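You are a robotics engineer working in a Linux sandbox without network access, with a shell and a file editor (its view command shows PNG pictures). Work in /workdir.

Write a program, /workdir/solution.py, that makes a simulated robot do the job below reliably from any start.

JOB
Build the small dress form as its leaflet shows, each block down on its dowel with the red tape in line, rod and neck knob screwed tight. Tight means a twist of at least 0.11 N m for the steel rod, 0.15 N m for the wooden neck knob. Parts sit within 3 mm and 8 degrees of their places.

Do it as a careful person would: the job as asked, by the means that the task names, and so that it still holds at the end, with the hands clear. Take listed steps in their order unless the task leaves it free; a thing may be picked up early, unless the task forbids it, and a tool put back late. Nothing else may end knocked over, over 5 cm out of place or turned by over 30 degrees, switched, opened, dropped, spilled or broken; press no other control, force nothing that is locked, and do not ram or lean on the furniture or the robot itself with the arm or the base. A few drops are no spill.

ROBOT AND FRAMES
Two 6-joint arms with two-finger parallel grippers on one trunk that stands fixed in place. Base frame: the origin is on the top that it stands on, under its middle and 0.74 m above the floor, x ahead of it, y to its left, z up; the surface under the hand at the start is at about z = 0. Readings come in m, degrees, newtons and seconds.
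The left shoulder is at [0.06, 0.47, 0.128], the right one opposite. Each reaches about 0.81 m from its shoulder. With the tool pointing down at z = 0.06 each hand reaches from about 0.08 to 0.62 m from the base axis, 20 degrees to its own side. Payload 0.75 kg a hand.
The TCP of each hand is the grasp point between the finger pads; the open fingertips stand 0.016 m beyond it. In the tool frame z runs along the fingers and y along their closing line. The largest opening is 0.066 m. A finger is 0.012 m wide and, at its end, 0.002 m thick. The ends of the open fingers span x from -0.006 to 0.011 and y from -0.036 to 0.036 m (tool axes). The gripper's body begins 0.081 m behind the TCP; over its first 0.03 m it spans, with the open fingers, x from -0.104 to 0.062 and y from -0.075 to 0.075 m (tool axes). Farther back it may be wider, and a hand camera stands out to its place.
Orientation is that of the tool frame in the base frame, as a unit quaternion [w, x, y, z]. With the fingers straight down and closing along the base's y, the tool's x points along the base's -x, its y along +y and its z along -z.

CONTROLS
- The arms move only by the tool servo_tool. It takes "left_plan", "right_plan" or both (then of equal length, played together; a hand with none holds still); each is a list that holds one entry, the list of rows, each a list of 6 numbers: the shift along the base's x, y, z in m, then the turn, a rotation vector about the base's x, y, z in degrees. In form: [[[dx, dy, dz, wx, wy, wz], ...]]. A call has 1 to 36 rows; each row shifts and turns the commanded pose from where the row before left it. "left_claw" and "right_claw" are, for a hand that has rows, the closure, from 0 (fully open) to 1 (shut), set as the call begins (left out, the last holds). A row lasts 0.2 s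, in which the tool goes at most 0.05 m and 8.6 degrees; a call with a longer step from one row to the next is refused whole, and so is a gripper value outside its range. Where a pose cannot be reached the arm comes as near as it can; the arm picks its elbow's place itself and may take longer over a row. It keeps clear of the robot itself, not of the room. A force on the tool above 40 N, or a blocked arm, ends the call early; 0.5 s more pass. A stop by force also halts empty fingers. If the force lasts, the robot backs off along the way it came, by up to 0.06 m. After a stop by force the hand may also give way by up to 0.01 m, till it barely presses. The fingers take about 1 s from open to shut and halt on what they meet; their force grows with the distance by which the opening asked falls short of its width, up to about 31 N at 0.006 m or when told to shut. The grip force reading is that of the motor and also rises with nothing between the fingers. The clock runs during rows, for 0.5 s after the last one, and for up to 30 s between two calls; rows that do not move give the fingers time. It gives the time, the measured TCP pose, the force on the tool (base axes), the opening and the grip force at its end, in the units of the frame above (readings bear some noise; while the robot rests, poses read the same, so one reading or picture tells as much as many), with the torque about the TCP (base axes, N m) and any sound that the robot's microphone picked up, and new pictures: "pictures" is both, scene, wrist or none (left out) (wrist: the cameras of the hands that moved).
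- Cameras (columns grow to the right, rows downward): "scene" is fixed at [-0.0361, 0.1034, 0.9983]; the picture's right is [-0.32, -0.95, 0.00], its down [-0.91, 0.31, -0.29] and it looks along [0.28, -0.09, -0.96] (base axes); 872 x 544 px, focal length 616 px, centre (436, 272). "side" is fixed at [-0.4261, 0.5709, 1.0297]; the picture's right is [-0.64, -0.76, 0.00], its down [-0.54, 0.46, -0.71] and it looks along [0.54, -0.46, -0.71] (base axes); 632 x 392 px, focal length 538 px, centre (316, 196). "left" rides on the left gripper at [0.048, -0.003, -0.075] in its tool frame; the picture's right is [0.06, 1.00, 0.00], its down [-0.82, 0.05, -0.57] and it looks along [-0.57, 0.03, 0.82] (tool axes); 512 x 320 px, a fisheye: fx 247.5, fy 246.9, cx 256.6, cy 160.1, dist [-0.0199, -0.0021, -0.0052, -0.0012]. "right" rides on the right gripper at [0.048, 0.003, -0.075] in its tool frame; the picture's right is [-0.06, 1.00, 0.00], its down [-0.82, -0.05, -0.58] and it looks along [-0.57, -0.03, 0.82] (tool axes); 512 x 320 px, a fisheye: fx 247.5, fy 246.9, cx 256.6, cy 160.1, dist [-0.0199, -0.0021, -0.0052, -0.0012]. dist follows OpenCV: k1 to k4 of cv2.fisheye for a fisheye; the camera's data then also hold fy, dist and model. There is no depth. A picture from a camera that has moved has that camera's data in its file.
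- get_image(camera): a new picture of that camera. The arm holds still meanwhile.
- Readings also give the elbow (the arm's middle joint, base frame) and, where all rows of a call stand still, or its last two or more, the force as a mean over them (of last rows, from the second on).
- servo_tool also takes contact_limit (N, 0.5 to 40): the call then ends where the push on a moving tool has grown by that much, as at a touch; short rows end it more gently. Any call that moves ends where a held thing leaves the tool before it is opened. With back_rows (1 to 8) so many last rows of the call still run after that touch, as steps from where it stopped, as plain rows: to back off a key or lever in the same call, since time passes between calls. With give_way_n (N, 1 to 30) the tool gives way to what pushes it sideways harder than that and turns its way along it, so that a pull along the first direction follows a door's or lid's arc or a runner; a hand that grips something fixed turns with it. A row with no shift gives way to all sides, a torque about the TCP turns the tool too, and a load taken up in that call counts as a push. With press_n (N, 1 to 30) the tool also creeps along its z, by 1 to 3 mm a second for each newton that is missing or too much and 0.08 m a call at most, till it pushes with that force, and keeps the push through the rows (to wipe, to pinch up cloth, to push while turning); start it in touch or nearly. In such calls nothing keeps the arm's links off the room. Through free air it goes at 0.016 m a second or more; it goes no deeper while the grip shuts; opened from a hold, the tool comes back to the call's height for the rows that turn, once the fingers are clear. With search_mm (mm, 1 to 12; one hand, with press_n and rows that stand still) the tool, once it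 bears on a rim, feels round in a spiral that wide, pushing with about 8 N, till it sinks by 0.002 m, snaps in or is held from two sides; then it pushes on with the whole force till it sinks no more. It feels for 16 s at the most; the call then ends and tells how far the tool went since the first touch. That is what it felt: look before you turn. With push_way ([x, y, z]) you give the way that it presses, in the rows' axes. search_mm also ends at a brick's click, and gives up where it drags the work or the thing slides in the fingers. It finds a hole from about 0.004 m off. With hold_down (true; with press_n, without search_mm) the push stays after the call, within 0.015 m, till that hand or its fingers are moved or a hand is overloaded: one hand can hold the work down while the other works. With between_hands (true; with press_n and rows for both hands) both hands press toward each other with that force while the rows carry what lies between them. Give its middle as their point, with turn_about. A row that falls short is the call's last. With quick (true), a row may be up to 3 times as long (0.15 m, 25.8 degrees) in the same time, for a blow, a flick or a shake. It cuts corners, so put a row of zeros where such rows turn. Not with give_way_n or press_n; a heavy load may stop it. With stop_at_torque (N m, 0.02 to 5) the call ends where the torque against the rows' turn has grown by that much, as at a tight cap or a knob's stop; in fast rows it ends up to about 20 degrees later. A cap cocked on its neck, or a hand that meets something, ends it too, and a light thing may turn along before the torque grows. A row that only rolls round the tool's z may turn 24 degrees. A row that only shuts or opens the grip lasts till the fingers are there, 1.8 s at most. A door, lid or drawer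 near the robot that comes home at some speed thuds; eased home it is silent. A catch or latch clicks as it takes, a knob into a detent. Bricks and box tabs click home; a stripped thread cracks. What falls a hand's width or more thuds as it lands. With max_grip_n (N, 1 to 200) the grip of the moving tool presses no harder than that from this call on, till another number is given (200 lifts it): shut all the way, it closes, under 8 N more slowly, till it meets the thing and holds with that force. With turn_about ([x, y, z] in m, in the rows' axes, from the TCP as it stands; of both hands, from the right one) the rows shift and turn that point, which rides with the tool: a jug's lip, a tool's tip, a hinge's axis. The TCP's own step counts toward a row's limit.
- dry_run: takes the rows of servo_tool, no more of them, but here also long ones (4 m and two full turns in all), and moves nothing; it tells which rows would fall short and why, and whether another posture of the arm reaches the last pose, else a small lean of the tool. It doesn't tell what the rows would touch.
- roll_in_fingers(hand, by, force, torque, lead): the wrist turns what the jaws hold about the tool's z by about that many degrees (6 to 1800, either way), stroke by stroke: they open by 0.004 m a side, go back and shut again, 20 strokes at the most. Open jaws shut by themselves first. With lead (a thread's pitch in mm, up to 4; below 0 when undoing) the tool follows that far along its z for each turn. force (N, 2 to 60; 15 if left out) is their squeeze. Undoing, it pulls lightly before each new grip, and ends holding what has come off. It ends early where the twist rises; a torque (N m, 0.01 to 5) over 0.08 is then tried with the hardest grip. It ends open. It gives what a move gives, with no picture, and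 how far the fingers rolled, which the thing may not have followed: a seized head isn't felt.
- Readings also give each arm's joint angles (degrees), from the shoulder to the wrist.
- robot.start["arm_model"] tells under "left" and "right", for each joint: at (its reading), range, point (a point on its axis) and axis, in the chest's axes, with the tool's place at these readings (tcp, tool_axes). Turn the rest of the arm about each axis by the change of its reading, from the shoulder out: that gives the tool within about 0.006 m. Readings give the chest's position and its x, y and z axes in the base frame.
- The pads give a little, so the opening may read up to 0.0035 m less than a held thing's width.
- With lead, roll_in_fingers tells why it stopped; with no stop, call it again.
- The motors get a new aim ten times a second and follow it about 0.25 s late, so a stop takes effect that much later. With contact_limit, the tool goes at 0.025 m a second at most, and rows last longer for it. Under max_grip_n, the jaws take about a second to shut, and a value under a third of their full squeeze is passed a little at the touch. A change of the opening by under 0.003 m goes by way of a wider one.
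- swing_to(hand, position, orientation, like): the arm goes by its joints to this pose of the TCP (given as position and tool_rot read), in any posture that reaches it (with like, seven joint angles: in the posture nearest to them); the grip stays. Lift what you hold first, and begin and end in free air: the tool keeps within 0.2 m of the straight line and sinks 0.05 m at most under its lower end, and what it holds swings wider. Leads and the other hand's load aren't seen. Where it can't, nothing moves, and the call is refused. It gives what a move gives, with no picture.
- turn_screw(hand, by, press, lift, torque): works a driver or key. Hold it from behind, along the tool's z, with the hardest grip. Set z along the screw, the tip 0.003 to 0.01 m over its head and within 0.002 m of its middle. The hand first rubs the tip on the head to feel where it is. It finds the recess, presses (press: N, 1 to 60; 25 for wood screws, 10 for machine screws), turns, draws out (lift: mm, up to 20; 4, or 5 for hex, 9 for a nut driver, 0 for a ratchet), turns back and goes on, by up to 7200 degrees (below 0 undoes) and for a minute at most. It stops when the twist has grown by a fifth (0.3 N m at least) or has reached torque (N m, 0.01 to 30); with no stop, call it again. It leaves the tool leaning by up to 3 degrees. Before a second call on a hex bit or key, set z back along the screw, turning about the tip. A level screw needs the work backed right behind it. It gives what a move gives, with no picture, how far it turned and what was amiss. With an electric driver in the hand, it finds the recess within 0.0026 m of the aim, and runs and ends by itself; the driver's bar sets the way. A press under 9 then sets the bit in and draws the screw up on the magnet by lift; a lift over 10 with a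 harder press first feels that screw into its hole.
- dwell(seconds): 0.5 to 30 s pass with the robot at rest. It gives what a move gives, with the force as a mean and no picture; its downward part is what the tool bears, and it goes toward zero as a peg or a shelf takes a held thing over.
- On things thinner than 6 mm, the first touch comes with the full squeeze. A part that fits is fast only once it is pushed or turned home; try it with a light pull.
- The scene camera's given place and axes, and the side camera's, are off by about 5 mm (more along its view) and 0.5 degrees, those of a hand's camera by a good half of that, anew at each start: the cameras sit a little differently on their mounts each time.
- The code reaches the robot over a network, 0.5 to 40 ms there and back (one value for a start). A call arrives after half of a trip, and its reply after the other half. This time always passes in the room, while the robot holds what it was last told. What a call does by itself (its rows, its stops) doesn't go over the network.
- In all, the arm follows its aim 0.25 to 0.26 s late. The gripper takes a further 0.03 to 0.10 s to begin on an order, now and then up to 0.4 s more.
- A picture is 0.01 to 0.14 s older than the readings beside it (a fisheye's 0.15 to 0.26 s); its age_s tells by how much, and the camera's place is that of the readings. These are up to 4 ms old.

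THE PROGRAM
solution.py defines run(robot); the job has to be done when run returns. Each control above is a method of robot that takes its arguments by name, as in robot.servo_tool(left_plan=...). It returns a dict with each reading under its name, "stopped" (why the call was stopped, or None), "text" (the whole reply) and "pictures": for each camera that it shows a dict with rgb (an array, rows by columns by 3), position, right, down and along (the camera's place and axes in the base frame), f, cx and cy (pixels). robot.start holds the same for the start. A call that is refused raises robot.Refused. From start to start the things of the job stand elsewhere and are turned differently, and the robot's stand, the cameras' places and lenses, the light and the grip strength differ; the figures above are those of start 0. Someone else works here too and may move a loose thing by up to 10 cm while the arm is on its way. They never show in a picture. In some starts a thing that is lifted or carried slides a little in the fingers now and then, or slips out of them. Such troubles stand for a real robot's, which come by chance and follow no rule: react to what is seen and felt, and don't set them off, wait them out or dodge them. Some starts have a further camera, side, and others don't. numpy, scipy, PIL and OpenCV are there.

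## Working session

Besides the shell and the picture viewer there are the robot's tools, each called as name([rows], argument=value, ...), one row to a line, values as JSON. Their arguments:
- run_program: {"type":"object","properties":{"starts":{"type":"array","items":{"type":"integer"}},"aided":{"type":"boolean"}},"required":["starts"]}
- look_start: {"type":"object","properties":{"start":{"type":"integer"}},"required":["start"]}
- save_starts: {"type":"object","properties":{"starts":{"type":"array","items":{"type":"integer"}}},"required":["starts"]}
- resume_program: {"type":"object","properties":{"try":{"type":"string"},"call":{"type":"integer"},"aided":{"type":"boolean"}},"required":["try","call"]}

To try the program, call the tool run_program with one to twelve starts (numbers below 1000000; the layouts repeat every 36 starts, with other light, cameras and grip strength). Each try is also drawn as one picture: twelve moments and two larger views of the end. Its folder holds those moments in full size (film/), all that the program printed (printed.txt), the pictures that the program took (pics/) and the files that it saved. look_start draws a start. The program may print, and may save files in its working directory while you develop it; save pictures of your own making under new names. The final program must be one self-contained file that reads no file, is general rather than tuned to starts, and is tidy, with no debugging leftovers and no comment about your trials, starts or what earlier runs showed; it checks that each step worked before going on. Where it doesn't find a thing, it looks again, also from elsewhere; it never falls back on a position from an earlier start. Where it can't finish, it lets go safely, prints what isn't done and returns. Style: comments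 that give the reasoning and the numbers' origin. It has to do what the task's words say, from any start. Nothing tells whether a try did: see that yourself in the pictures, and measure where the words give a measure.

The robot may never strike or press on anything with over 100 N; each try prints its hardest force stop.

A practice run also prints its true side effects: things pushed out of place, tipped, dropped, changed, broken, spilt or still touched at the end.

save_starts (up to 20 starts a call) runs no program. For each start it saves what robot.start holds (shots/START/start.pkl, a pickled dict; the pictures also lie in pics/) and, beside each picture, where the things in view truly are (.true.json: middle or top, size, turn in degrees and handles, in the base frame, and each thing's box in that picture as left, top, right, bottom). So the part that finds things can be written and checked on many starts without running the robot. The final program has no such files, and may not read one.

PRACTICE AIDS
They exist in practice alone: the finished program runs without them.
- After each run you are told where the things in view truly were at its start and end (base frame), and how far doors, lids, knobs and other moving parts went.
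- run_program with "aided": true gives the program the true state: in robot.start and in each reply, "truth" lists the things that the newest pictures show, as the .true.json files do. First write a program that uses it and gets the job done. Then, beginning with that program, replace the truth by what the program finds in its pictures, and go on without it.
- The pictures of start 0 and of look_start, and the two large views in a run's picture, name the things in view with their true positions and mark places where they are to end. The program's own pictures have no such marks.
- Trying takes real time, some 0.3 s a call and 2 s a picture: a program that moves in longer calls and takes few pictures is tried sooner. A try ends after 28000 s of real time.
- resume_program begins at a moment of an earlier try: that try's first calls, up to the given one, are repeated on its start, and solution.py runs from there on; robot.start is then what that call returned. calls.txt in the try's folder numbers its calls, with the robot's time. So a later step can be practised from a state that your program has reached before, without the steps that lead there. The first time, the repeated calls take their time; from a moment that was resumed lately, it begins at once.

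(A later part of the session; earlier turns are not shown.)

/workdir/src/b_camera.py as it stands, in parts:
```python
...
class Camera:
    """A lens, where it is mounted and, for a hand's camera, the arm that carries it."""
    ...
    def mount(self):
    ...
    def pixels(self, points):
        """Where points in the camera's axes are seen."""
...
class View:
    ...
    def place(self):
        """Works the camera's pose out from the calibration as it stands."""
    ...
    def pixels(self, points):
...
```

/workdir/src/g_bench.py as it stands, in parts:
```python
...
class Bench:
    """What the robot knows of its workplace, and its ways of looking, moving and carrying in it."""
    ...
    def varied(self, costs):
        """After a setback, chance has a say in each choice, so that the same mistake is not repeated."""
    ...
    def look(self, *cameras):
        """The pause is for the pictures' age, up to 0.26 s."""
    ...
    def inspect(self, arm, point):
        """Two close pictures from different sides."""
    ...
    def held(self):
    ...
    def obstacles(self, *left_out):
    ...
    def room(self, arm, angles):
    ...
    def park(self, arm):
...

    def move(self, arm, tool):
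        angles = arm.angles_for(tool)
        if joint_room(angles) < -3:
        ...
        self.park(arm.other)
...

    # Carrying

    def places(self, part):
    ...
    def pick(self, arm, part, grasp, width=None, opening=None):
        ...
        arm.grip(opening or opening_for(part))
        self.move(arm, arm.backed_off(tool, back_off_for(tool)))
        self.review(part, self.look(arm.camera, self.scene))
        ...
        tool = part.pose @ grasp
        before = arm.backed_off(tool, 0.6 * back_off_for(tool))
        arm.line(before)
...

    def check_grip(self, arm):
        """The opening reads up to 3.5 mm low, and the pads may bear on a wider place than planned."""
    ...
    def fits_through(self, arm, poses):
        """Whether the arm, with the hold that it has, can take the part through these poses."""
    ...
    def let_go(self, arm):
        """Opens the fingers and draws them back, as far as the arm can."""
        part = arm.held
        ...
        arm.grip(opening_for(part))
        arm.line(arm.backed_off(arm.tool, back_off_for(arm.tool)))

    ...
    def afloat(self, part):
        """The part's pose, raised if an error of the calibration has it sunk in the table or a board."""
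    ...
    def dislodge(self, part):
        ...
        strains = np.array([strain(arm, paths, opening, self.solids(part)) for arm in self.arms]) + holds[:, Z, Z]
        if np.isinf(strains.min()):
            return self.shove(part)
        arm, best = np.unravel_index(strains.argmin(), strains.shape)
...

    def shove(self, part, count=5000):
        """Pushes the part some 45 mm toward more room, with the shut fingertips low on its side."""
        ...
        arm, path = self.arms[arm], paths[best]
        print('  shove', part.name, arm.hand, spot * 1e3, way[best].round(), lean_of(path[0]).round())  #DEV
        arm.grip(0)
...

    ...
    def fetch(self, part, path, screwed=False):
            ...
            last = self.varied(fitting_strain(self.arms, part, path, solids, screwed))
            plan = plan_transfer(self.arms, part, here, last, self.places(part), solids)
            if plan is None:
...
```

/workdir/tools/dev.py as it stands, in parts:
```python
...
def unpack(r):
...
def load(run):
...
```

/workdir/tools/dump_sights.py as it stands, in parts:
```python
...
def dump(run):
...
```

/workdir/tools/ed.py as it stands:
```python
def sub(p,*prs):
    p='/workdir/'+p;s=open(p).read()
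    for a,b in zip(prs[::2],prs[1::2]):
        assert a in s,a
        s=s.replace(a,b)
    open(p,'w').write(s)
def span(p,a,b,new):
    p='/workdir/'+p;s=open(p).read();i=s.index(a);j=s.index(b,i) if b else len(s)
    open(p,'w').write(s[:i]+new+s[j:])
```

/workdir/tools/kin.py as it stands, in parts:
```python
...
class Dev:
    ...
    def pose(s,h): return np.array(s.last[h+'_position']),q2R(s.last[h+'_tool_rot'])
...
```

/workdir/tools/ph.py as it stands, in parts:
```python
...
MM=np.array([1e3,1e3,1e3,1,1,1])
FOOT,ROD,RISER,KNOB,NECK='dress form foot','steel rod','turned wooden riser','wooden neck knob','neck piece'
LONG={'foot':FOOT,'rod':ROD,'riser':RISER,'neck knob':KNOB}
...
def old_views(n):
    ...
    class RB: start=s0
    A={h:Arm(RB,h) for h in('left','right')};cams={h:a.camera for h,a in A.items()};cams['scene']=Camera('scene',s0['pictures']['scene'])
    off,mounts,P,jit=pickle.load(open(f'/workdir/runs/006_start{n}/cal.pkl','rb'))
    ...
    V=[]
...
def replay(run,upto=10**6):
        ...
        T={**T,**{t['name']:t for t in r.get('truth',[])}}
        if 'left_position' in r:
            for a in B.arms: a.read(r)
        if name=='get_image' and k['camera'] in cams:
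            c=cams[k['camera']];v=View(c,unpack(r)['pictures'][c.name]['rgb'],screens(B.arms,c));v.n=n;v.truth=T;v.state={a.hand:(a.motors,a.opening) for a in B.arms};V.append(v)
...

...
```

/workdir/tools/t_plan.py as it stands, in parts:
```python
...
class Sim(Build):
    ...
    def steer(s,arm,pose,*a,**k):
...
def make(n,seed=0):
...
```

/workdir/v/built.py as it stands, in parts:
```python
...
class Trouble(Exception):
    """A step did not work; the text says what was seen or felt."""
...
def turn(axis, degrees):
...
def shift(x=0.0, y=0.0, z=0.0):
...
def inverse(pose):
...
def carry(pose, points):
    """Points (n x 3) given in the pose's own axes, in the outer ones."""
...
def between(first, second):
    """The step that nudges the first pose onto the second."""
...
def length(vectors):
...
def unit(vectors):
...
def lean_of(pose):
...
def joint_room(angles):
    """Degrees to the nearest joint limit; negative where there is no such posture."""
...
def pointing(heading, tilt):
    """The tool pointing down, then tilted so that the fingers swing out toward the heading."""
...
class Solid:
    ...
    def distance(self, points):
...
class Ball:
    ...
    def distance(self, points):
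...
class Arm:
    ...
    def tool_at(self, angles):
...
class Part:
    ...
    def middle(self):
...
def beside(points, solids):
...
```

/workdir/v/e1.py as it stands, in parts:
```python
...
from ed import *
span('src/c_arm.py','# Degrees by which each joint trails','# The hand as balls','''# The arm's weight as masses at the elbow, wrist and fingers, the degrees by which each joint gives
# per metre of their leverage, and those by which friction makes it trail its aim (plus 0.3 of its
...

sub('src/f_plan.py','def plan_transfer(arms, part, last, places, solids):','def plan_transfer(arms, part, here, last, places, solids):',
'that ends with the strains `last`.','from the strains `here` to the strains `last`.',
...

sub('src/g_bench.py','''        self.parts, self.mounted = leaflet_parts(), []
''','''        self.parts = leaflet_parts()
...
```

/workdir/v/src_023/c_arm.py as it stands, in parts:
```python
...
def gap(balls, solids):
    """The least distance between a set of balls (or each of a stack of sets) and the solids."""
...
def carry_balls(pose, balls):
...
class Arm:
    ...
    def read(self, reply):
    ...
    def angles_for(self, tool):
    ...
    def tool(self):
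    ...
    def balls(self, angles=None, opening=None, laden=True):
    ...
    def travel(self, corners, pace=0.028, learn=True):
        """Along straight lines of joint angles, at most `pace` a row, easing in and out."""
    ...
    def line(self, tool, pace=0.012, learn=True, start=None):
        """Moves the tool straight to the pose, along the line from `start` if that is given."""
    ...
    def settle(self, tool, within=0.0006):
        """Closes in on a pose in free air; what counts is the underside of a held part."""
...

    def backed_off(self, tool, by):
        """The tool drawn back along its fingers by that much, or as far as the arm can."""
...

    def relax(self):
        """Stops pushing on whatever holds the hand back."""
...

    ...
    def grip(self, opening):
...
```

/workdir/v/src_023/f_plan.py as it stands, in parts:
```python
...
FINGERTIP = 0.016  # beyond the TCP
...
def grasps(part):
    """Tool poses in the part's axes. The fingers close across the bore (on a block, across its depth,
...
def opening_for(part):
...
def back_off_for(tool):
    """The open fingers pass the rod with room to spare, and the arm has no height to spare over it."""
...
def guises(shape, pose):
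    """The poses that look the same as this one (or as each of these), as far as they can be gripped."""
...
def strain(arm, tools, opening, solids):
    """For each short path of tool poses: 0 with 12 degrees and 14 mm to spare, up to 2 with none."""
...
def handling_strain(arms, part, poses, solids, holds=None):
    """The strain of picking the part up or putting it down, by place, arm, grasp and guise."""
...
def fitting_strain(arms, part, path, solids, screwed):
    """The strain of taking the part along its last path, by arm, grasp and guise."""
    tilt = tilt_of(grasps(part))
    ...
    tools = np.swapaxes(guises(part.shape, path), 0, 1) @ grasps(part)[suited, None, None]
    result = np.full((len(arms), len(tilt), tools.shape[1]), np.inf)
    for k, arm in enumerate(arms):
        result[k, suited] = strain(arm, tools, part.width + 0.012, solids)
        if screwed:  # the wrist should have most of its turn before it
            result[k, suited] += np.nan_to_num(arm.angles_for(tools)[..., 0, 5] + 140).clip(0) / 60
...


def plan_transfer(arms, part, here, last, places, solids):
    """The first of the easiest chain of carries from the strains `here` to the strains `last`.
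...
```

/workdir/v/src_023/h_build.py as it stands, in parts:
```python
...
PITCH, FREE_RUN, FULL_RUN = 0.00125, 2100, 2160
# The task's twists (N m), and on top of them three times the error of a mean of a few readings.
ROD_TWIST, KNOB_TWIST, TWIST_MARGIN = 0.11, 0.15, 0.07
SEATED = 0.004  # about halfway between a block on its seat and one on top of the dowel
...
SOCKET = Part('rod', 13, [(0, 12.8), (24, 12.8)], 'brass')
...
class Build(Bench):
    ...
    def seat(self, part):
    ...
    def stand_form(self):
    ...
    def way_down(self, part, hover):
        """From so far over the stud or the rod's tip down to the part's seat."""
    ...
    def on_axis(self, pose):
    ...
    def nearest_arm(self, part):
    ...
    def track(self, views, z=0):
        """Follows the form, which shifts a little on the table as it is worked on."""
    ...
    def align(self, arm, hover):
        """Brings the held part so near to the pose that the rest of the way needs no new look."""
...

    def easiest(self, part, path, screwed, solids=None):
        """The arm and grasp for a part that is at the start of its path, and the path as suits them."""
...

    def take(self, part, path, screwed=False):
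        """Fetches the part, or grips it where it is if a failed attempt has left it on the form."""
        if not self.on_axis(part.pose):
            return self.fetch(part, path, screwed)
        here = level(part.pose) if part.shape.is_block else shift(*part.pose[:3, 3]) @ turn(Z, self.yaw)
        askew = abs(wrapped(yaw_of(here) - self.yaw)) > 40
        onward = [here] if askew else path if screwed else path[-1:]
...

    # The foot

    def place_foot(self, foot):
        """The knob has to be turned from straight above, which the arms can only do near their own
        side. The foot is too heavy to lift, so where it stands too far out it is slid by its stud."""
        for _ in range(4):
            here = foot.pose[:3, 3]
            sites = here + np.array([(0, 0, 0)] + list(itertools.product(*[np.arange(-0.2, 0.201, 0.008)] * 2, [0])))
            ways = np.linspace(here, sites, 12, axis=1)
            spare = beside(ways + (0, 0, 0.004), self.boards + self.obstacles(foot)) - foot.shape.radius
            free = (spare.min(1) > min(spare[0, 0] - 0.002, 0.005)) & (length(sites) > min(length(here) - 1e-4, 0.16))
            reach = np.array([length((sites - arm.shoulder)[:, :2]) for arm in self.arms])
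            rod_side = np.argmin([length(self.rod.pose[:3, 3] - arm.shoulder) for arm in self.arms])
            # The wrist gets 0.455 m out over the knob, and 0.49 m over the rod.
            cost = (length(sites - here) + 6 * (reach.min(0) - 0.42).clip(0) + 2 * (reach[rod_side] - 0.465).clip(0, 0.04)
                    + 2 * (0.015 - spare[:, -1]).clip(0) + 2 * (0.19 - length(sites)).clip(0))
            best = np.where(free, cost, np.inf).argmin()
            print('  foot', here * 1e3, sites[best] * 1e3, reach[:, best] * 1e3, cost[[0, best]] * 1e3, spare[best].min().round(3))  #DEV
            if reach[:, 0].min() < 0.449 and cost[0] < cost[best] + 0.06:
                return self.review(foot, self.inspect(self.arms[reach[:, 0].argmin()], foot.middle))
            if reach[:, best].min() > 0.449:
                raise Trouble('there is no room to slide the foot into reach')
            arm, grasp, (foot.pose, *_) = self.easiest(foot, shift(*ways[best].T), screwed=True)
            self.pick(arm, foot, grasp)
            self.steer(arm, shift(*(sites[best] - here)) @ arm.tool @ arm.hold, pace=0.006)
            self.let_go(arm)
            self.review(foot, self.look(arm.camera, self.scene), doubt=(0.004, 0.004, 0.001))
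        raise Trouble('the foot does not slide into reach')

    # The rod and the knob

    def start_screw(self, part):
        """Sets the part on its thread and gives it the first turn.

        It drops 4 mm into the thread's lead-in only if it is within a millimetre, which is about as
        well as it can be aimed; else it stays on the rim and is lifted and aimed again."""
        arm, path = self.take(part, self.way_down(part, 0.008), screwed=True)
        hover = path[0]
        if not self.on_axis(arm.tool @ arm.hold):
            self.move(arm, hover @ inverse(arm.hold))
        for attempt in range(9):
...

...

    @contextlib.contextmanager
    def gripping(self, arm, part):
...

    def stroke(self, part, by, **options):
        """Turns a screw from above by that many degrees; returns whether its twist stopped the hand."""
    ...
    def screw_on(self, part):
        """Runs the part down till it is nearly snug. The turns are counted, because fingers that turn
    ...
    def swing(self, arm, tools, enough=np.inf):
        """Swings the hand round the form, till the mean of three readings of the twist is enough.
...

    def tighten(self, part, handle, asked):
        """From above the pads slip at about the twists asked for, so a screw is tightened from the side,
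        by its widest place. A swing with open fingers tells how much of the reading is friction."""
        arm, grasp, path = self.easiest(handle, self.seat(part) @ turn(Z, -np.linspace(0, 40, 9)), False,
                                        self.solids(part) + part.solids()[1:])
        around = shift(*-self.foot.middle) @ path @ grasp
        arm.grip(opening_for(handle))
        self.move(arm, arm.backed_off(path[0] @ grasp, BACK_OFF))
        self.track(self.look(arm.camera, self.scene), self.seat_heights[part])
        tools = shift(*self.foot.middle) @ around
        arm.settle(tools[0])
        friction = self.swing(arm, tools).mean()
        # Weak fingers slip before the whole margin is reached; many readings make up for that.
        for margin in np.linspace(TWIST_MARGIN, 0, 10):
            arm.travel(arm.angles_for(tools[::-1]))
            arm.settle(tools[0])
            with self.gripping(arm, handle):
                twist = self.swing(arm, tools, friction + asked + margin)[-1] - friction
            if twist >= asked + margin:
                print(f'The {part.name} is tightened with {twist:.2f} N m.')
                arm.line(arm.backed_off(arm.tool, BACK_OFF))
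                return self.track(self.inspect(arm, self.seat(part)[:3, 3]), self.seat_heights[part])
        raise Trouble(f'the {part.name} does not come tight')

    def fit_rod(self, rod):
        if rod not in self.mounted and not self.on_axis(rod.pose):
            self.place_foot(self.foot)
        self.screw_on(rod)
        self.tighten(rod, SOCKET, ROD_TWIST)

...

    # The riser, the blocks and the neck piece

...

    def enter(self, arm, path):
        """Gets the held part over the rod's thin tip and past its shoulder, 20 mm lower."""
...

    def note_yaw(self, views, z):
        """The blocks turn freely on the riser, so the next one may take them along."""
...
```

View /workdir/v/a.jpg

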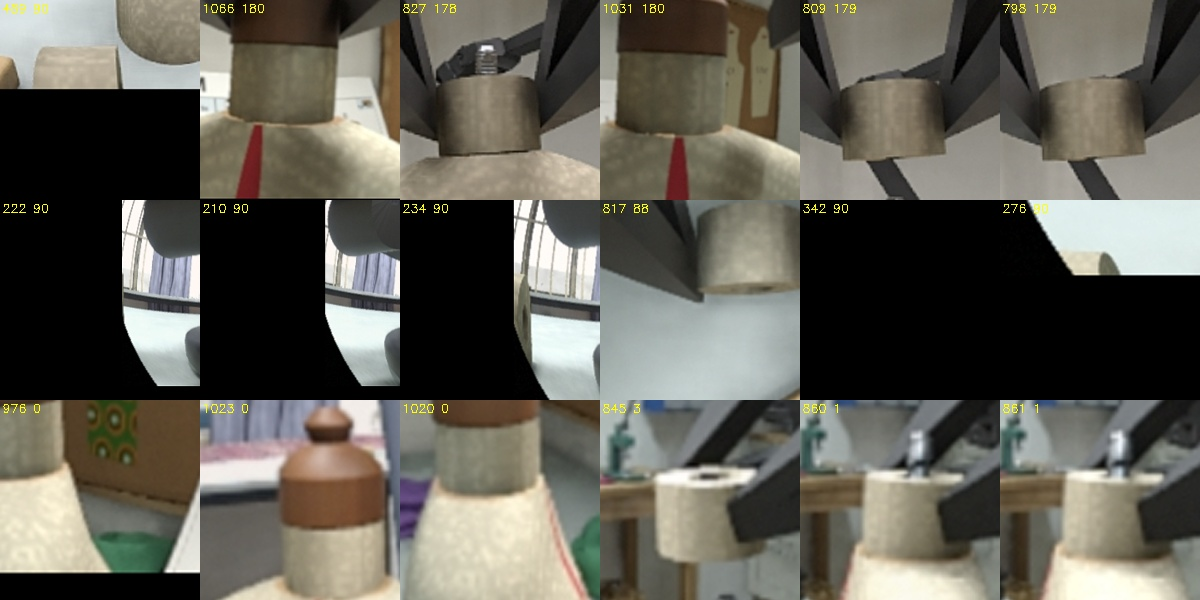

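```bash
cd /workdir && cat > v/q.py <<'E'
import sys; sys.path.insert(0,'tools')
from ph import *
ims=[]
for run in('023_start64','023_start62','023_start41'):
    C=load('runs/'+run)
    best=[]
    for n,(c,a,r) in enumerate(C):
        if c=='get_image' and a['camera'] in('left','right'):
            for t in r.get('truth',[]):
                if t['name']=='neck piece':
                    p=r['pictures'][a['camera']];d=np.subtract(t['centre'],p['position'])
                    if unit(d)@p['along']>.8 and (t['tilt']>170 or t['tilt']<10) and not any('knob' in u['name'] and u['centre'][2]>.2 for u in r['truth']): best.append((d[2]/np.linalg.norm(d)**3,n,a['camera'],d,t['tilt']))
    best.sort(key=lambda b:b[0])
    for _,n,cam,v,tilt in best[:5]:
        p=unpack(C[n][2])['pictures'][cam];c=Camera('x',p);px=c.pixels(v@c.mount[:3,:3]);s=length(v)/.1*1.6
        M=np.array([[-s,0,120+s*px[0]],[0,-s,120+s*px[1]]])
        im=cv2.warpAffine(np.uint8(255*(p['rgb'][...,::-1]/255)**.8),M,(240,240),flags=cv2.INTER_CUBIC);cv2.putText(im,f'{n} {tilt}',(2,12),0,.4,(0,255,255));ims.append(im)
cv2.imwrite('v/a.jpg',np.vstack([np.hstack(ims[k:k+5]) for k in range(0,len(ims),5)]))
E
python3 v/q.py
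```

```text
(no output)
```

View /workdir/v/a.jpg

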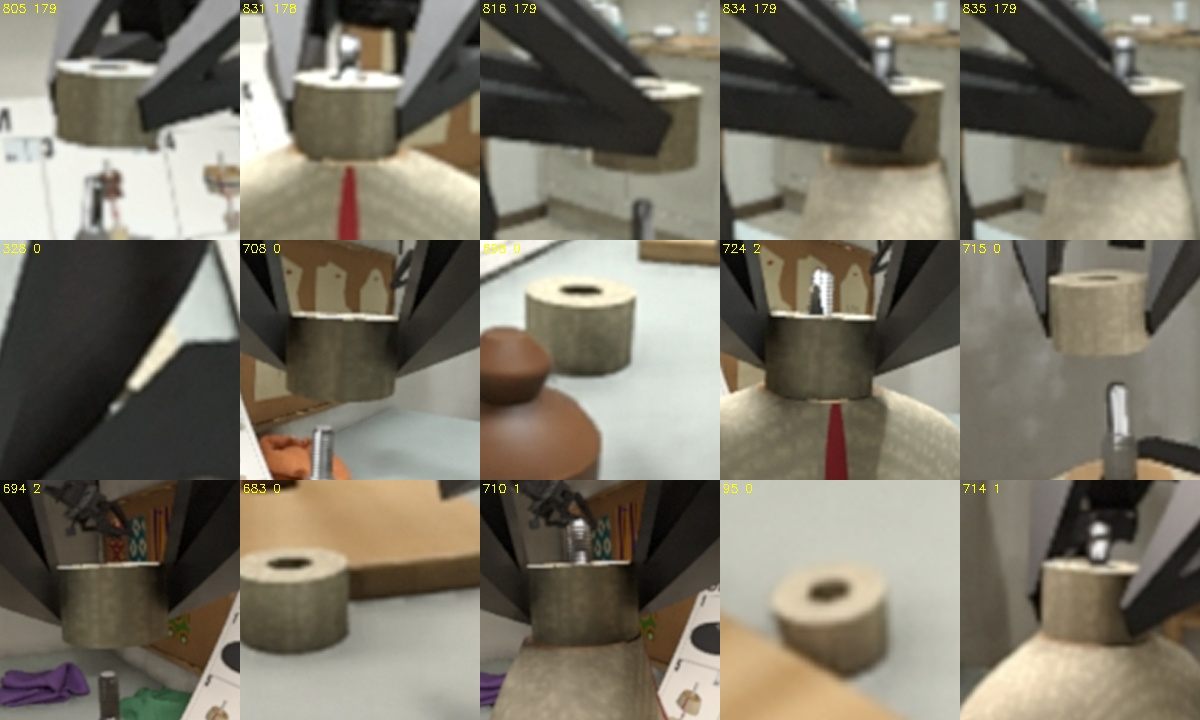

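```bash
cd /workdir && grep -h -A3 -B2 'gripped foot' runs/023_*/out.txt | grep -E 'steer|  foot \[' | sed 's/  */ /g' | cut -c1-130; cat tools/t_plan.py
```

```text
 foot [200.8 -16.5 -0.2] [176.8 -56.5 -0.2] [539.3 429.7] [348.9 118.1] 0.013
 steer [ 6.5 4.5 -0.1 1.2 -0.4 0. ] [4.8, 9.0, -1.7]
 foot [183.2 -50.9 -0.4] [183.2 -58.9 -0.4] [543. 429.2] [101.2 72.5] 0.01
 foot [140.4 -30.9 0.1] [156.4 -54.9 0.1] [533.7 426.1] [250.6 127.4] 0.008
 steer [-13.1 8.9 0.2 0.8 0.2 1.3] [-2.4, 11.0, -2.1]
 foot [142.9 -45.9 2.6] [150.9 -53.9 2.6] [531.8 425.9] [152.4 117.6] 0.009
 foot [164.3 34.5 -0.2] [180.3 66.5 -0.2] [421.1 549.8] [291.4 122.3] 0.02
 steer [-7.8 -7.1 -0.3 -1.5 0.5 0.9] [-5.3, -17.1, 5.4]
 foot [173.5 60.3 0.6] [181.5 68.3 0.6] [419.7 551.8] [123.5 91.3] 0.018
 foot [224.6 46.4 -2.4] [176.6 62.4 -2.4] [424. 545.] [286.9 170.7] 0.01
 steer [20.8 1.5 0.5 -0.8 -1. 1.8] [9.1, -6.5, -1.5]
 foot [195.8 64.3 -0.5] [179.8 64.3 -0.5] [423. 547.5] [143. 129.] 0.007
 foot [281.1 1.1 -2.3] [193.1 73.1 -2.3] [418.6 559.2] [670.5 200.3] 0.012
 steer [ 37.3 -12.8 0.9 -1.2 -1.1 -3.2] [5.4, -12.9, 0.8]
 foot [229.7 61.1 -0.7] [205.7 77.1 -0.7] [419. 566.2] [216.2 124.3] 0.007
 steer [12.3 -1.1 0.3 -0.8 -0.6 1.1] [7.3, -8.5, -3.3]
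 foot [217.6 74.4 -2.8] [201.6 74.4 -2.8] [420.2 562.5] [126. 107.] 0.01
 steer [ 8.5 -0.4 0.3 0.3 -0.6 -0.6] [6.1, 7.0, -1.5]
 foot [261.5 -96.6 -1.5] [253.5 -96.6 -1.5] [598.7 420.6] [27.5 12. ] 0.014
 foot [271.2 13. -0. ] [223.2 -59. -0. ] [553.6 442.2] [580.9 232.7] 0.008
 steer [ 3.3 4.2 -0. 0.7 -0.7 -0.1] [4.7, 10.1, -2.4]
 foot [228.5 -54.1 0.4] [228.5 -62.1 0.4] [558.2 441.3] [172.2 151.6] 0.007
 foot [344.6 -87.6 -2. ] [ 264.6 -103.6 -2. ] [609. 419.7] [365.2 84.4] 0.014
 steer [17.3 -4.8 0.4 0.7 -1.1 -1. ] [11.1, 3.6, -2.0]
 foot [ 280.9 -109. -0. ] [ 272.9 -109. -0. ] [616.9 419.1] [33. 21.5] 0.008
import os; os.environ['OMP_NUM_THREADS']=os.environ['OPENBLAS_NUM_THREADS']='1'
from ph import *
import ph,io,contextlib,types
ph.agreed_pose=lambda s,p,*a:(p,3)
from lay import truth
s0=pickle.load(open('/workdir/shots/0/start.pkl','rb'))
class RB: start=last=s0
def send(s,aims,**o):
    s.aim=aims[-1];s.motors=s.angles_for(s.aim);s.rows=getattr(s,'rows',0)+len(aims)
    if s.hand+'_claw' in o: s.opening=(1-o[s.hand+'_claw'])*.066
    return o.get('stop_at_torque',0)>.1
Arm.send=send;ph.SOFTNESS=0*SOFTNESS;ph.FRICTION_LAG=0*FRICTION_LAG
class Sim(Build):
    def look(s,*c): return [types.SimpleNamespace(eye=x.arm.tool[:3,3] if x.arm else np.ones(3)) for x in c]
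    def refit(s,*a,**k): pass
    def measure_hold(s,*a,**k): pass
    def check_grip(s,arm): arm.opening=arm.width
    def shove(s,p):
        q=p.pose;T=[];l=Arm.line;Arm.line=lambda a,t,**k:(T.append(t),l(a,t,**k))
        try: Build.shove(s,p)
        finally: Arm.line=l
        p.pose=shift(*.75*(T[2]-T[0])[:3,3])@q;s.log+='>'
    def check_way_round(s,*a): pass
    def dislodge(s,p): s.log+='~';Build.dislodge(s,p)
    def put_down(s,arm,pose):
        p=arm.held;Build.put_down(s,arm,pose);l=lean_of(p.pose)
        if 5<l<45: p.pose=level(p.pose);p.pose[2,3]=.012*(beside(p.pose[:3,3]*[1,1,0],s.boards)<0)
        if l>5: s.log+=f'({l:.0f})'
    def survey(s,*v): pass
    def registered(s,*v): return [0]*2
    def locate(s,*v,**k): return s.seat(s.foot),1
    def swing(s,arm,t,e=0): Build.swing(s,arm,t);return np.array([.3*(arm.opening<.03)])
    def steer(s,arm,pose,*a,**k):
        up=pose[2,3]-(arm.tool@arm.hold)[2,3]
        if up>.0075 and arm.held in(s.rod,s.knob): return -up
        return Build.steer(s,arm,pose,*a,**k)
    def pick(s,arm,part,*g): s.log+=arm.hand[0].upper() if part is s.cur or part is s.foot else part.name[:2];Build.pick(s,arm,part,*g)
def make(n,seed=0):
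    T=truth(n);n==17 and T.setdefault('dress form leaflet',dict(centre=[T['stem board']['centre'][0]+.231,T['stem board']['centre'][1]+.219,0]));B=Sim(RB);B.log='';rg=np.random.default_rng(seed)
    ph.calibrate=lambda v:0;ph.find_leaflet=lambda f:T['dress form leaflet']['centre'][0]-.1;ph.top_view=lambda *a:0
    lf=np.array(T['dress form leaflet']['centre'])
    T.setdefault('block board',dict(centre=lf+[-.235,.25,0],yaw=-90,size=[.24,.24]));T.setdefault('stem board',dict(centre=lf+[-.231,-.219,0],yaw=-90,size=[.16,.2]))
    ph.find_boards=lambda *a:[Solid(shift(*T[k]['centre'][:2],-SINK)@turn(Z,T[k]['yaw']),T[k]['size'][:2]+[.024]) for k in('block board','stem board')]
    ph.find_clothes=lambda *a:[Solid(shift(*(lf[:2]+d)),(.18,.18,.12),.09) for d in([.0,.36],[.03,-.35],[-.15,.62])]
    B.get_bearings()
    for p in B.parts:
        t=T.get(LONG.get(p.name,p.name))
        if t is None: B.log+=f'({p.name}?)';continue
        tl=t['tilt'];c=[shift(*t['centre'])@turn(Z,d)@turn(X,tl)@turn(Z,t['yaw']-d)@shift(z=-p.shape.top/2) for d in rg.uniform(0,360,60)]
        p.pose=max(c,key=lambda q:round(beside(carry(q,p.shape.edges[:,0]),B.boards+[TABLE]).min(),3))
    return B
if __name__=='__main__':
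  for n in map(int,sys.argv[1:]):
    t0=time.time()
    with contextlib.redirect_stdout(io.StringIO()) as f:
      B=make(n%36,n)
      for p in B.parts[1:]:
        f={B.rod:B.fit_rod,B.knob:B.fit_knob}.get(p,B.thread)
        B.log+=' ';B.cur=p
        if p.pose is None: B.mount(p);continue
        try: f(p)
        except Trouble as e:
            B.log+=f'[{f.__name__} {p.name}: {e}]'
            if p is B.foot: break
            p.pose=B.seat(p);B.mount(p)
            for a in B.arms: a.held=None;a.motors=PARKED*1.
    print(n,B.log,f'{time.time()-t0:.0f}s',sum(a.rows for a in B.arms),flush=True)
```

```bash
cd /workdir && python3 - <<'E'
import sys; sys.path.insert(0,'tools')
from ed import *
# back-off that minds the room
span('src/c_arm.py',"    def backed_off(self, tool, by):","    def relax(self):","")
sub('src/g_bench.py',"""    # Carrying
""","""    def backed_off(self, arm, part, tool, share=1):
        \"\"\"The tool drawn back from the part along its fingers, as far as the arm can and has room.\"\"\"
        tools = tool @ shift(z=-np.linspace(0, share * back_off_for(tool), 11))
        angles = arm.angles_for(tools)
        spare = gap(arm.balls(angles), self.obstacles(part, *self.mounted))
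        able = (joint_room(angles) > 0) & (spare > min(spare[0] - 0.002, 0.003))
        return tools[np.cumprod(able[1:]).sum()]

    # Carrying
""","arm.backed_off(tool, back_off_for(tool))","self.backed_off(arm, part, tool)",
"arm.backed_off(tool, 0.6 * back_off_for(tool))","self.backed_off(arm, part, tool, 0.6)",
"arm.backed_off(arm.tool, back_off_for(arm.tool))","self.backed_off(arm, part, arm.tool)",
"""Opens the fingers and draws them back, as far as the arm can.""","""Opens the fingers and draws them back.""")
span('src/g_bench.py',"    def shove(self","        if np.isinf(strains.min()):\n            raise Trouble(f'no hand can get at the {part.name} where",'''    def shove(self, part, count=6000):
        """Pushes the part some 45 mm, with the shut fingertips low on its side: if possible to where
        it can be gripped, else toward more room, but not against a board, which would slide along."""
        solids, skin = self.solids(part), carry(self.afloat(part), part.shape.edges[:, 0])
        spot = np.r_[part.middle[:2], skin[:, Z].min() + 0.009]
        ways = turn(Z, np.arange(0, 360, 10))[:, :3, X]
        ends = shift(*0.045 * ways.T) @ self.afloat(part)
        outlook = (handling_strain(self.arms, part, ends, solids).min((1, 2, 3)).clip(None, 5)
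                   - 100 * beside(spot + 0.045 * ways, self.obstacles(part))
                   + 20 * (gap(carry_balls(ends, part.shape.balls), self.boards) < -0.003))
        ways, outlook = np.resize(ways, (count, 3)), np.resize(outlook, count)
        starts = spot + ways * (((skin - spot) @ ways.T).min(0)[:, None] - 0.015)
        heading, tilt, roll = self.dice.uniform(0, (360, 60, 360), (count, 3)).T
        tools = pointing(heading, tilt) @ turn(Z, roll) @ shift(z=-FINGERTIP)
        paths = np.stack([shift(*(starts + along * ways + (0, 0, up)).T) @ tools
                          for along, up in ((0, 0.05), (0, 0), (0.03, 0), (0.06, 0), (0.045, 0.05))], 1)
        strains = outlook + [strain(arm, paths, 0, solids) + strain(arm, paths[:, :2], 0, part.solids())
                             for arm in self.arms]
''')
sub('src/g_bench.py',"way[best].round(),","ways[best], outlook[best].round(1),")
sub('src/f_plan.py',"""    result = np.full((len(arms), len(tilt), tools.shape[1]), np.inf)
""","""    away = tools[:, :, -1:] @ shift(z=-back_off_for(tools[:, :, -1:]))
    result = np.full((len(arms), len(tilt), tools.shape[1]), np.inf)
""","""        result[k, suited] = strain(arm, tools, part.width + 0.012, solids)
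""","""        result[k, suited] = (strain(arm, tools, part.width + 0.012, solids)
                             + strain(arm, away, opening_for(part), solids).clip(None, 3) / 2)
""","along its last path, by arm","along its last path and leaving it, by arm")
span('src/h_build.py',"    def easiest(self","    def take(self",'''    def easiest(self, part, path, screwed, solids=None, besides=0):
        """The arm and grasp for a part that is at the start of its path, and the path as suits them."""
        strains = self.varied(besides + fitting_strain(self.arms, part, path, solids or self.solids(part), screwed))
        if np.isinf(strains.min()):
            raise Trouble(f'no hand can get at the {part.name}')
        arm, grasp, guise = np.unravel_index(strains.argmin(), strains.shape)
        return self.arms[arm], grasps(part)[grasp], guises(part.shape, path)[:, guise]

    def reach_round(self, arm, handle, tools):
        """Sets the open fingers round a part of the form, in the first of the tool's poses.

        Returns these poses, shifted to where the form is seen to be from just before it."""
        around = shift(*-self.foot.middle) @ tools
        arm.grip(opening_for(handle))
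        self.move(arm, self.backed_off(arm, handle, tools[0]))
        self.track(self.look(arm.camera, self.scene), tools[0, Z, 3])
        tools = shift(*self.foot.middle) @ around
        arm.settle(tools[0])
        return tools

    @contextlib.contextmanager
    def gripping(self, arm, handle):
        """Holds a part of the form for one move of the hand."""
        try:
            arm.width = handle.width
            arm.grip(0)
            self.check_grip(arm)
            yield
            self.check_grip(arm)
        finally:
            arm.relax()
            arm.grip(opening_for(handle))

    def leave(self, arm, handle):
        """Draws the open fingers back and looks where that has left the form."""
        spot = arm.tool[:3, 3]
        arm.line(self.backed_off(arm, handle, arm.tool))
        self.track(self.inspect(arm, spot), spot[Z])

''')
span('src/h_build.py',"    # The foot\n","    # The rod and the knob",'''    # The foot

    def way_into_reach(self):
        """The free straight way to the best site for the form, or None if its own is nearly as good."""
        here = self.foot.pose[:3, 3]
        sites = here + np.array([(0, 0, 0)] + list(itertools.product(*[np.arange(-0.2, 0.201, 0.008)] * 2, [0])))
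        ways = np.linspace(here, sites, 12, axis=1)
        spare = beside(ways + (0, 0, 0.004), self.boards + self.obstacles(*self.mounted)) - self.foot.shape.radius
        free = (spare.min(1) > min(spare[0, 0] - 0.002, 0.005)) & (length(sites) > min(length(here) - 1e-4, 0.16))
        reach = {arm: length((sites - arm.shoulder)[:, :2]) for arm in self.arms}
        least = np.minimum(*reach.values())
        # The wrist gets 0.45 m out over the knob and 0.49 m over the rod; the trunk wants 0.19 m.
        cost = (length(sites - here) + 6 * (least - 0.42).clip(0) + 20 * (least - 0.44).clip(0)
                + 2 * (reach[self.nearest_arm(self.rod)] - 0.465).clip(0, 0.04)
                + 2 * (0.015 - spare[:, -1]).clip(0) + 2 * (0.19 - length(sites)).clip(0))
        best = np.where(free, cost, np.inf).argmin()
        print('  foot', here * 1e3, sites[best] * 1e3, least[[0, best]] * 1e3, cost[[0, best]] * 1e3, spare[best].min().round(3))  #DEV
        return ways[best] - here if cost[best] < cost[0] - 0.06 else None

    def slide(self, way):
        """Drags the form, which is too heavy to lift: the bare foot by its stud, later by the rod's socket."""
        bare = self.rod not in self.mounted
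        part, handle = (self.foot, self.foot) if bare else (self.rod, SOCKET)
        path = shift(*way.T) @ self.seat(part)
        under_the_blocks = fitting_strain(self.arms, handle, path[:1], self.solids(part), bare)
        arm, grasp, path = self.easiest(handle, path, bare, self.solids(*self.mounted), under_the_blocks)
        start, *_, goal = self.reach_round(arm, handle, path @ grasp)
        with self.gripping(arm, handle):
            # The soft arm trails by up to 4 cm, so it then aims as far beyond.
            arm.line(goal, pace=0.006, learn=False)
            arm.line(shift(*(goal - arm.tool)[:2, 3]) @ goal, pace=0.004, learn=False)
            print('      slid', between(goal, arm.tool) * MM, arm.force)  #DEV
            self.foot.pose = shift(*(arm.tool - start)[:2, 3]) @ self.foot.pose
            self.stand_form()
        self.leave(arm, handle)

    def place_form(self):
        """Rod and knob have to be turned from straight above, which the arms can only do near their
        own side. Where the form stands too far out, it is slid nearer."""
        self.track(self.inspect(self.nearest_arm(self.foot), self.foot.middle))
        for _ in range(3):
            way = self.way_into_reach()
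            if way is None:
                return
            self.slide(way)

''')
s=open('src/h_build.py').read()
i=s.rindex("    @contextlib.contextmanager");j=s.index("    def stroke(self")
open('src/h_build.py','w').write(s[:i]+s[j:])
span('src/h_build.py',"    def tighten(self","    # The riser, the blocks",'''    def tighten(self, part, handle, asked):
        """From above the pads slip at about the twists asked for, so a screw is tightened from the side,
        by its widest place. A swing with open fingers tells how much of the reading is friction."""
        arm, grasp, way_back = self.easiest(handle, self.seat(part) @ turn(Z, np.linspace(0, 40, 9)), False,
                                            self.solids(part) + part.solids()[1:])
        tools = self.reach_round(arm, handle, way_back[::-1] @ grasp)
        friction, margin = self.swing(arm, tools).mean(), TWIST_MARGIN
        arm.travel(arm.angles_for(tools[::-1]))
        for _ in range(20):
            arm.settle(tools[0])
            with self.gripping(arm, handle):
                twists = self.swing(arm, tools, friction + asked + margin) - friction
            arm.travel(arm.angles_for(tools[len(twists) + 2::-1]))
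            if twists[-1] >= asked + margin:
                print(f'The {part.name} is tightened with {twists[-1]:.2f} N m.')
                return self.leave(arm, handle)
            if twists.max() > asked:  # weak fingers slip short of the margin; repeated readings make up for it
                margin *= 0.7
        raise Trouble(f'the {part.name} does not come tight')

    def fit_rod(self, rod):
        self.screw_on(rod)
        self.tighten(rod, SOCKET, ROD_TWIST)

    def fit_knob(self, knob):
        self.screw_on(knob)
        self.tighten(knob, knob, KNOB_TWIST)

''')
sub('src/h_build.py',"""        arm, path = self.take(part, self.way_down(part, 0.008), screwed=True)
""","""        if not self.on_axis(part.pose):
            self.place_form()
        arm, path = self.take(part, self.way_down(part, 0.008), screwed=True)
""","""# The task's twists (N m), and on top of them three times the error of a mean of a few readings.
ROD_TWIST, KNOB_TWIST, TWIST_MARGIN = 0.11, 0.15, 0.07""","""# The task's twists (N m), and on top of them twice the largest error of a mean of three readings.
ROD_TWIST, KNOB_TWIST, TWIST_MARGIN = 0.11, 0.15, 0.1""")
sub('src/g_bench.py',"""            plan = plan_transfer(""","""            if np.isinf(last.min()):
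                raise Trouble(f'no hand could take the {part.name} to its place')
            plan = plan_transfer(""")
E
cat > v/q.py <<'E'
import sys; sys.path.insert(0,'tools')
from t_plan import *
for n in map(int,sys.argv[1:]):
  t0=time.time()
  with contextlib.redirect_stdout(io.StringIO()) as f:
    B=make(n%36,n);B.yaw=n*37
    for p in B.parts[1:-1]: B.mount(p)
    B.cur=B.knob
    try: B.fit_knob(B.knob)
    except Trouble as e: B.log+=str(e)
  print(n,B.log,[' '.join(l.split()) for l in f.getvalue().split('\n') if l.startswith('  foot')],round(time.time()-t0))
E
timeout 500 python3 v/q.py 31 28 5 6 21 35 26 0 1 3
```

```text
31 RL ['foot [265. 15. 0.] [177. 63. 0.] [499. 423.5] [1723.4 139. ] 0.008', 'foot [177. 63. 0.] [177. 63. 0.] [423.5 423.5] [38.7 38.7] 0.008'] 7
28 RL ['foot [280. 1. 0.] [200. 73. 0.] [518. 421.] [2228.9 117.7] 0.013', 'foot [200. 73. 0.] [200. 73. 0.] [421. 421.] [10. 10.] 0.013'] 8
5 R ['foot [201. -17. 0.] [177. -65. 0.] [474.4 421.6] [1034.2 83.5] 0.006', 'foot [177. -65. 0.] [177. -65. 0.] [421.6 421.6] [29.9 29.9] 0.006'] 4
6 RR ['foot [140. -29. 0.] [156. -53. 0.] [448.2 427.9] [427.2 135.6] 0.011', 'foot [156. -53. 0.] [156. -53. 0.] [427.9 427.9] [106.8 106.8] 0.011'] 7
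21 RL ['foot [168. 32. 0.] [176. 72. 0.] [451.1 414.6] [447. 40.8] 0.049', 'foot [176. 72. 0.] [176. 72. 0.] [414.6 414.6] [0. 0.] 0.049'] 6
35 ~>R(90)LR ['foot [342. -88. 0.] [ 278. -112. 0.] [474.8 419.2] [1049.4 80. ] 0.009', 'foot [ 278. -112. 0.] [ 278. -112. 0.] [419.2 419.2] [11.6 11.6] 0.009'] 22
26 L ['foot [229. 47. 0.] [181. 63. 0.] [455.5 424.6] [523.3 91.8] 0.008', 'foot [181. 63. 0.] [181. 63. 0.] [424.6 424.6] [41.2 41.2] 0.008'] 4
0 R ['foot [280. -38. 0.] [248. -94. 0.] [484.8 420.4] [1324.2 66.8] 0.024', 'foot [248. -94. 0.] [248. -94. 0.] [420.4 420.4] [2.3 2.3] 0.024'] 4
1 RL ['foot [263. 15. 0.] [183. 63. 0.] [498.2 425.2] [1700.5 138. ] 0.008', 'foot [183. 63. 0.] [183. 63. 0.] [425.2 425.2] [44.7 44.7] 0.008'] 6
3 RL ['foot [254. 4. 0.] [182. 60. 0.] [504.8 427.8] [1883.5 143.4] 0.012', 'foot [182. 60. 0.] [182. 60. 0.] [427.8 427.8] [52.2 52.2] 0.012'] 8
```

```bash
cd /workdir && python3 - <<'E'
import sys; sys.path.insert(0,'tools')
from ed import *
span('src/h_build.py',"    def enter(self","    def note_yaw",'''    def lower(self, arm, pose, by):
        """Whether the held part goes down that far from the pose; the soft arm gives way where it does not."""
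        arm.settle(pose @ inverse(arm.hold))
        return self.steer(arm, shift(z=-by) @ pose, pace=0.004, start=pose) < 0.006

    def enter(self, arm, path):
        """Gets the held part over the rod's thin tip and past its shoulder, 20 mm lower. The bore has
        2.3 mm of play on the tip, so a part that stays on the shoulder is tried a little to each side."""
        hover, over_shoulder = path[0], shift(z=-0.022) @ path[0]
        to_each_side = shift(*0.0015 * turn(Z, [0, 180, 60, 240, 120, 300])[:, :3, X].T) @ over_shoulder
        self.move(arm, hover @ inverse(arm.hold))
        for _ in range(4):
            self.align(arm, hover)
            if not self.fits_through(arm, shift(z=np.linspace(0, hover[Z, 3] - path[-1, Z, 3], 25)) @ path[-1]):
                raise Trouble(f'the {arm.held.name} has slid too far in the fingers')
            self.park(arm.other)
            if self.lower(arm, hover, 0.022) and any(self.lower(arm, pose, 0.02) for pose in [over_shoulder, *to_each_side]):
                return
        raise Trouble(f'the {arm.held.name} does not go onto the rod')

''')
E
grep -c settle runs/023_*/out.txt; (timeout 560 python3 tools/t_plan.py 2 21 29 35 30 31 28 0 5 > v/p1.txt 2>&1 & timeout 560 python3 tools/t_plan.py 57 38 65 71 6 17 19 26 8 > v/p2.txt 2>&1; wait; cat v/p1.txt v/p2.txt)
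```

```text
runs/023_start38/out.txt:11
runs/023_start41/out.txt:9
runs/023_start42/out.txt:7
runs/023_start53/out.txt:7
runs/023_start55/out.txt:14
runs/023_start57/out.txt:17
runs/023_start62/out.txt:10
runs/023_start64/out.txt:15
runs/023_start65/out.txt:7
runs/023_start66/out.txt:21
runs/023_start67/out.txt:14
runs/023_start71/out.txt:12
2  RL R LR ~LLR LR L L L RL 31s 4243
21  RL R L LLL L ~>~>LL LL L RL 33s 4318
29  R[fit_rod rod: there is no free path for the arm] R R LR L L LL R ~R(60)RR 33s 3887
35  R R RL LL LL L L R ~>R(90)RR 50s 4096
30  RL R LL L LL L ~LLL R RL 31s 4105
31  R R LL LL LL L L R ~RR 29s 4054
28  RL R LL LL L L LL ~R(40)R RL[fit_knob neck knob: there is no free path for the arm] 40s 3694
0  R R LL LL L L L R R 22s 3845
5  R R LL LL LL L LL R R 21s 4116
57  RL R L LRL L ~>~>L LL L RL 36s 4384
38  RL R LR ~LL LR L L L RL 26s 4003
65  R[fit_rod rod: there is no free path for the arm] R R LR L L LL R ~>R(90)RR 39s 3949
71  R R RL LL LL L L R ~R(80)RR 44s 4066
6  R R L LL L L LL R RR 29s 3777
17  R R LR LR RR L LR R R 25s 3895
19  R R LR LL L LL L R(90)R R 34s 3998
26  R R LL L RL LL LL R LR 25s 4254
8  R R L LL L LL L R R 20s 3611
```

```bash
cd /workdir && cat > v/q.py <<'E'
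import sys; sys.path.insert(0,'tools')
from t_plan import *
import traceback
n=int(sys.argv[1])
go=Bench.go
def g(s,arm,angles):
    try: go(s,arm,angles)
    except Trouble:
        print([f.name for f in traceback.extract_stack()][-6:],arm.hand,arm.angles,angles,s.room(arm,np.array([arm.angles,angles]))*1e3,arm.tool[:3,3]*1e3,arm.tool_at(angles)[:3,3]*1e3,s.foot.middle*1e3,lean_of(arm.tool),file=sys.stderr)
        for q in(arm.angles,angles):
            b=arm.balls(q);print([(k,round(gap(b,[x])*1e3),int((x.distance(b[:,:3])-b[:,3]).argmin())) for k,x in enumerate(s.solids()) if gap(b,[x])<.02],file=sys.stderr)
        raise
Bench.go=g
with contextlib.redirect_stdout(io.StringIO()) as f:
    B=make(n%36,n)
    for p in B.parts[1:]:
        B.cur=p
        try: {B.rod:B.fit_rod,B.knob:B.fit_knob}.get(p,B.thread)(p)
        except Trouble: break
E
python3 v/q.py 29 & python3 v/q.py 28; wait
```

```text
['<module>', 'fit_rod', 'tighten', 'reach_round', 'move', 'g'] right [62.6 11.7 72.3  0.  96.  32.6] [ 94.   13.1 123.  -67.6  61.7 128.5] [17.8 38.3] [252. -99. 241.] [ 198.1 -108.5   75.8] [252. -99.  17.] 180.0
[(22, 18, 0)]
[]
['fetch', 'pick', 'pick', 'move', 'park', 'g'] right [ 85.2  52.1  38.9   7.1  70.2 158.9] [  0 -32 112   0  42   0] [15.3 45.8] [ 90.7 167.2  72.3] [ 416.4 -470.   360.2] [200.  73.  17.] 160.00000000000003
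[(26, 15, 44), (30, 17, 47), (32, 20, 59)]
[]
```

```bash
cd /workdir && cat > v/q2.py <<'E'
import sys; sys.path.insert(0,'tools')
from t_plan import *
import copy
# collect route problems that need the RRT
out=[]
fr=ph.find_route
def f(start,goal,detours,room,dice):
    cnt=[0]
    def r(p): cnt[0]+=1;return room(p)
    ok=False
    try: res=fr(start,goal,detours,r,dice);ok=True;return res
    finally:
        if cnt[0]>30:
            arm=[c.cell_contents for c in room.__closure__ if isinstance(c.cell_contents,Arm)][0]
            out.append((start,goal,detours,copy.deepcopy(arm),B.solids(),cnt[0],ok))
ph.find_route=f
for n in map(int,sys.argv[2:]):
  with contextlib.redirect_stdout(io.StringIO()):
    B=make(n%36,n)
    for a in B.arms: a.robot=None
    for p in B.parts[1:]:
        B.cur=p
        try: {B.rod:B.fit_rod,B.knob:B.fit_knob}.get(p,B.thread)(p)
        except Trouble: break
pickle.dump(out,open(sys.argv[1],'wb'));print([o[-2:] for o in out])
E
python3 v/q2.py v/r1.pkl 29 21 30 2 6 5 & python3 v/q2.py v/r2.pkl 28 65 57 38 26 19; wait
```

```text
[(67, True), (87, True), (1917, False), (58, True), (72, True), (145, True), (98, True), (61, True), (89, True), (58, True), (53, True), (68, True), (58, True), (59, True), (57, True), (59, True), (112, True), (68, True), (92, True), (84, True), (128, True), (66, True), (58, True), (153, True), (194, True), (477, True), (88, True), (58, True), (73, True), (109, True), (61, True), (158, True), (57, True), (65, True), (111, True), (97, True), (65, True), (69, True), (122, True), (57, True), (69, True), (72, True), (58, True), (65, True), (374, True), (99, True), (73, True), (75, True), (73, True), (119, True), (133, True), (118, True), (67, True), (108, True), (57, True), (64, True), (88, True), (85, True), (102,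 True), (134, True), (76, True), (162, True), (73, True), (75, True), (93, True), (127, True), (78, True), (62, True), (262, True), (65, True), (136, True), (95, True), (55, True), (54, True), (75, True), (62, True), (1625, True), (72, True), (60, True), (82, True), (64, True), (91, True), (94, True), (60, True), (87, True), (64, True), (57, True), (100, True), (85, True), (80, True), (59, True), (56, True), (111, True), (112, True), (78, True), (62, True), (59, True), (73, True), (61, True), (65, True), (107, True), (59, True), (65, True), (97, True), (87, True), (58, True), (134, True), (134, True), (89, True), (72, True), (75, True), (72, True), (74, True), (60, True), (124, True), (66, True), (132, True), (60, True), (74, True), (63, True), (60, True), (82, True), (85, True), (67, True), (68, True), (70, True), (56, True)]
[(94, True), (303, True), (70, True), (79, True), (95, True), (66, True), (109, True), (110, True), (86, True), (74, True), (61, True), (70, True), (93, True), (1453, True), (1966, False), (67, True), (87, True), (1917, False), (192, True), (64, True), (116, True), (88, True), (87, True), (65, True), (132, True), (113, True), (155, True), (53, True), (93, True), (122, True), (85, True), (156, True), (101, True), (248, True), (73, True), (119, True), (76, True), (373, True), (77, True), (61, True), (63, True), (60, True), (60, True), (67, True), (148, True), (82, True), (92, True), (69, True), (66, True), (110, True), (85, True), (60, True), (81, True), (55, True), (100, True), (111, True), (125, True), (80, True), (73, True), (74, True), (59, True), (105, True), (64, True), (59, True), (81, True), (55, True), (74, True), (59, True), (90, True), (79, True), (99, True), (292, True), (73, True), (75, True), (707, True), (82, True), (1199, True), (105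, True), (80, True), (408, True), (111, True), (56, True), (66, True), (117, True), (83, True), (80, True), (86, True), (77, True), (88, True), (100, True), (72, True), (100, True), (67, True), (55, True)]
```

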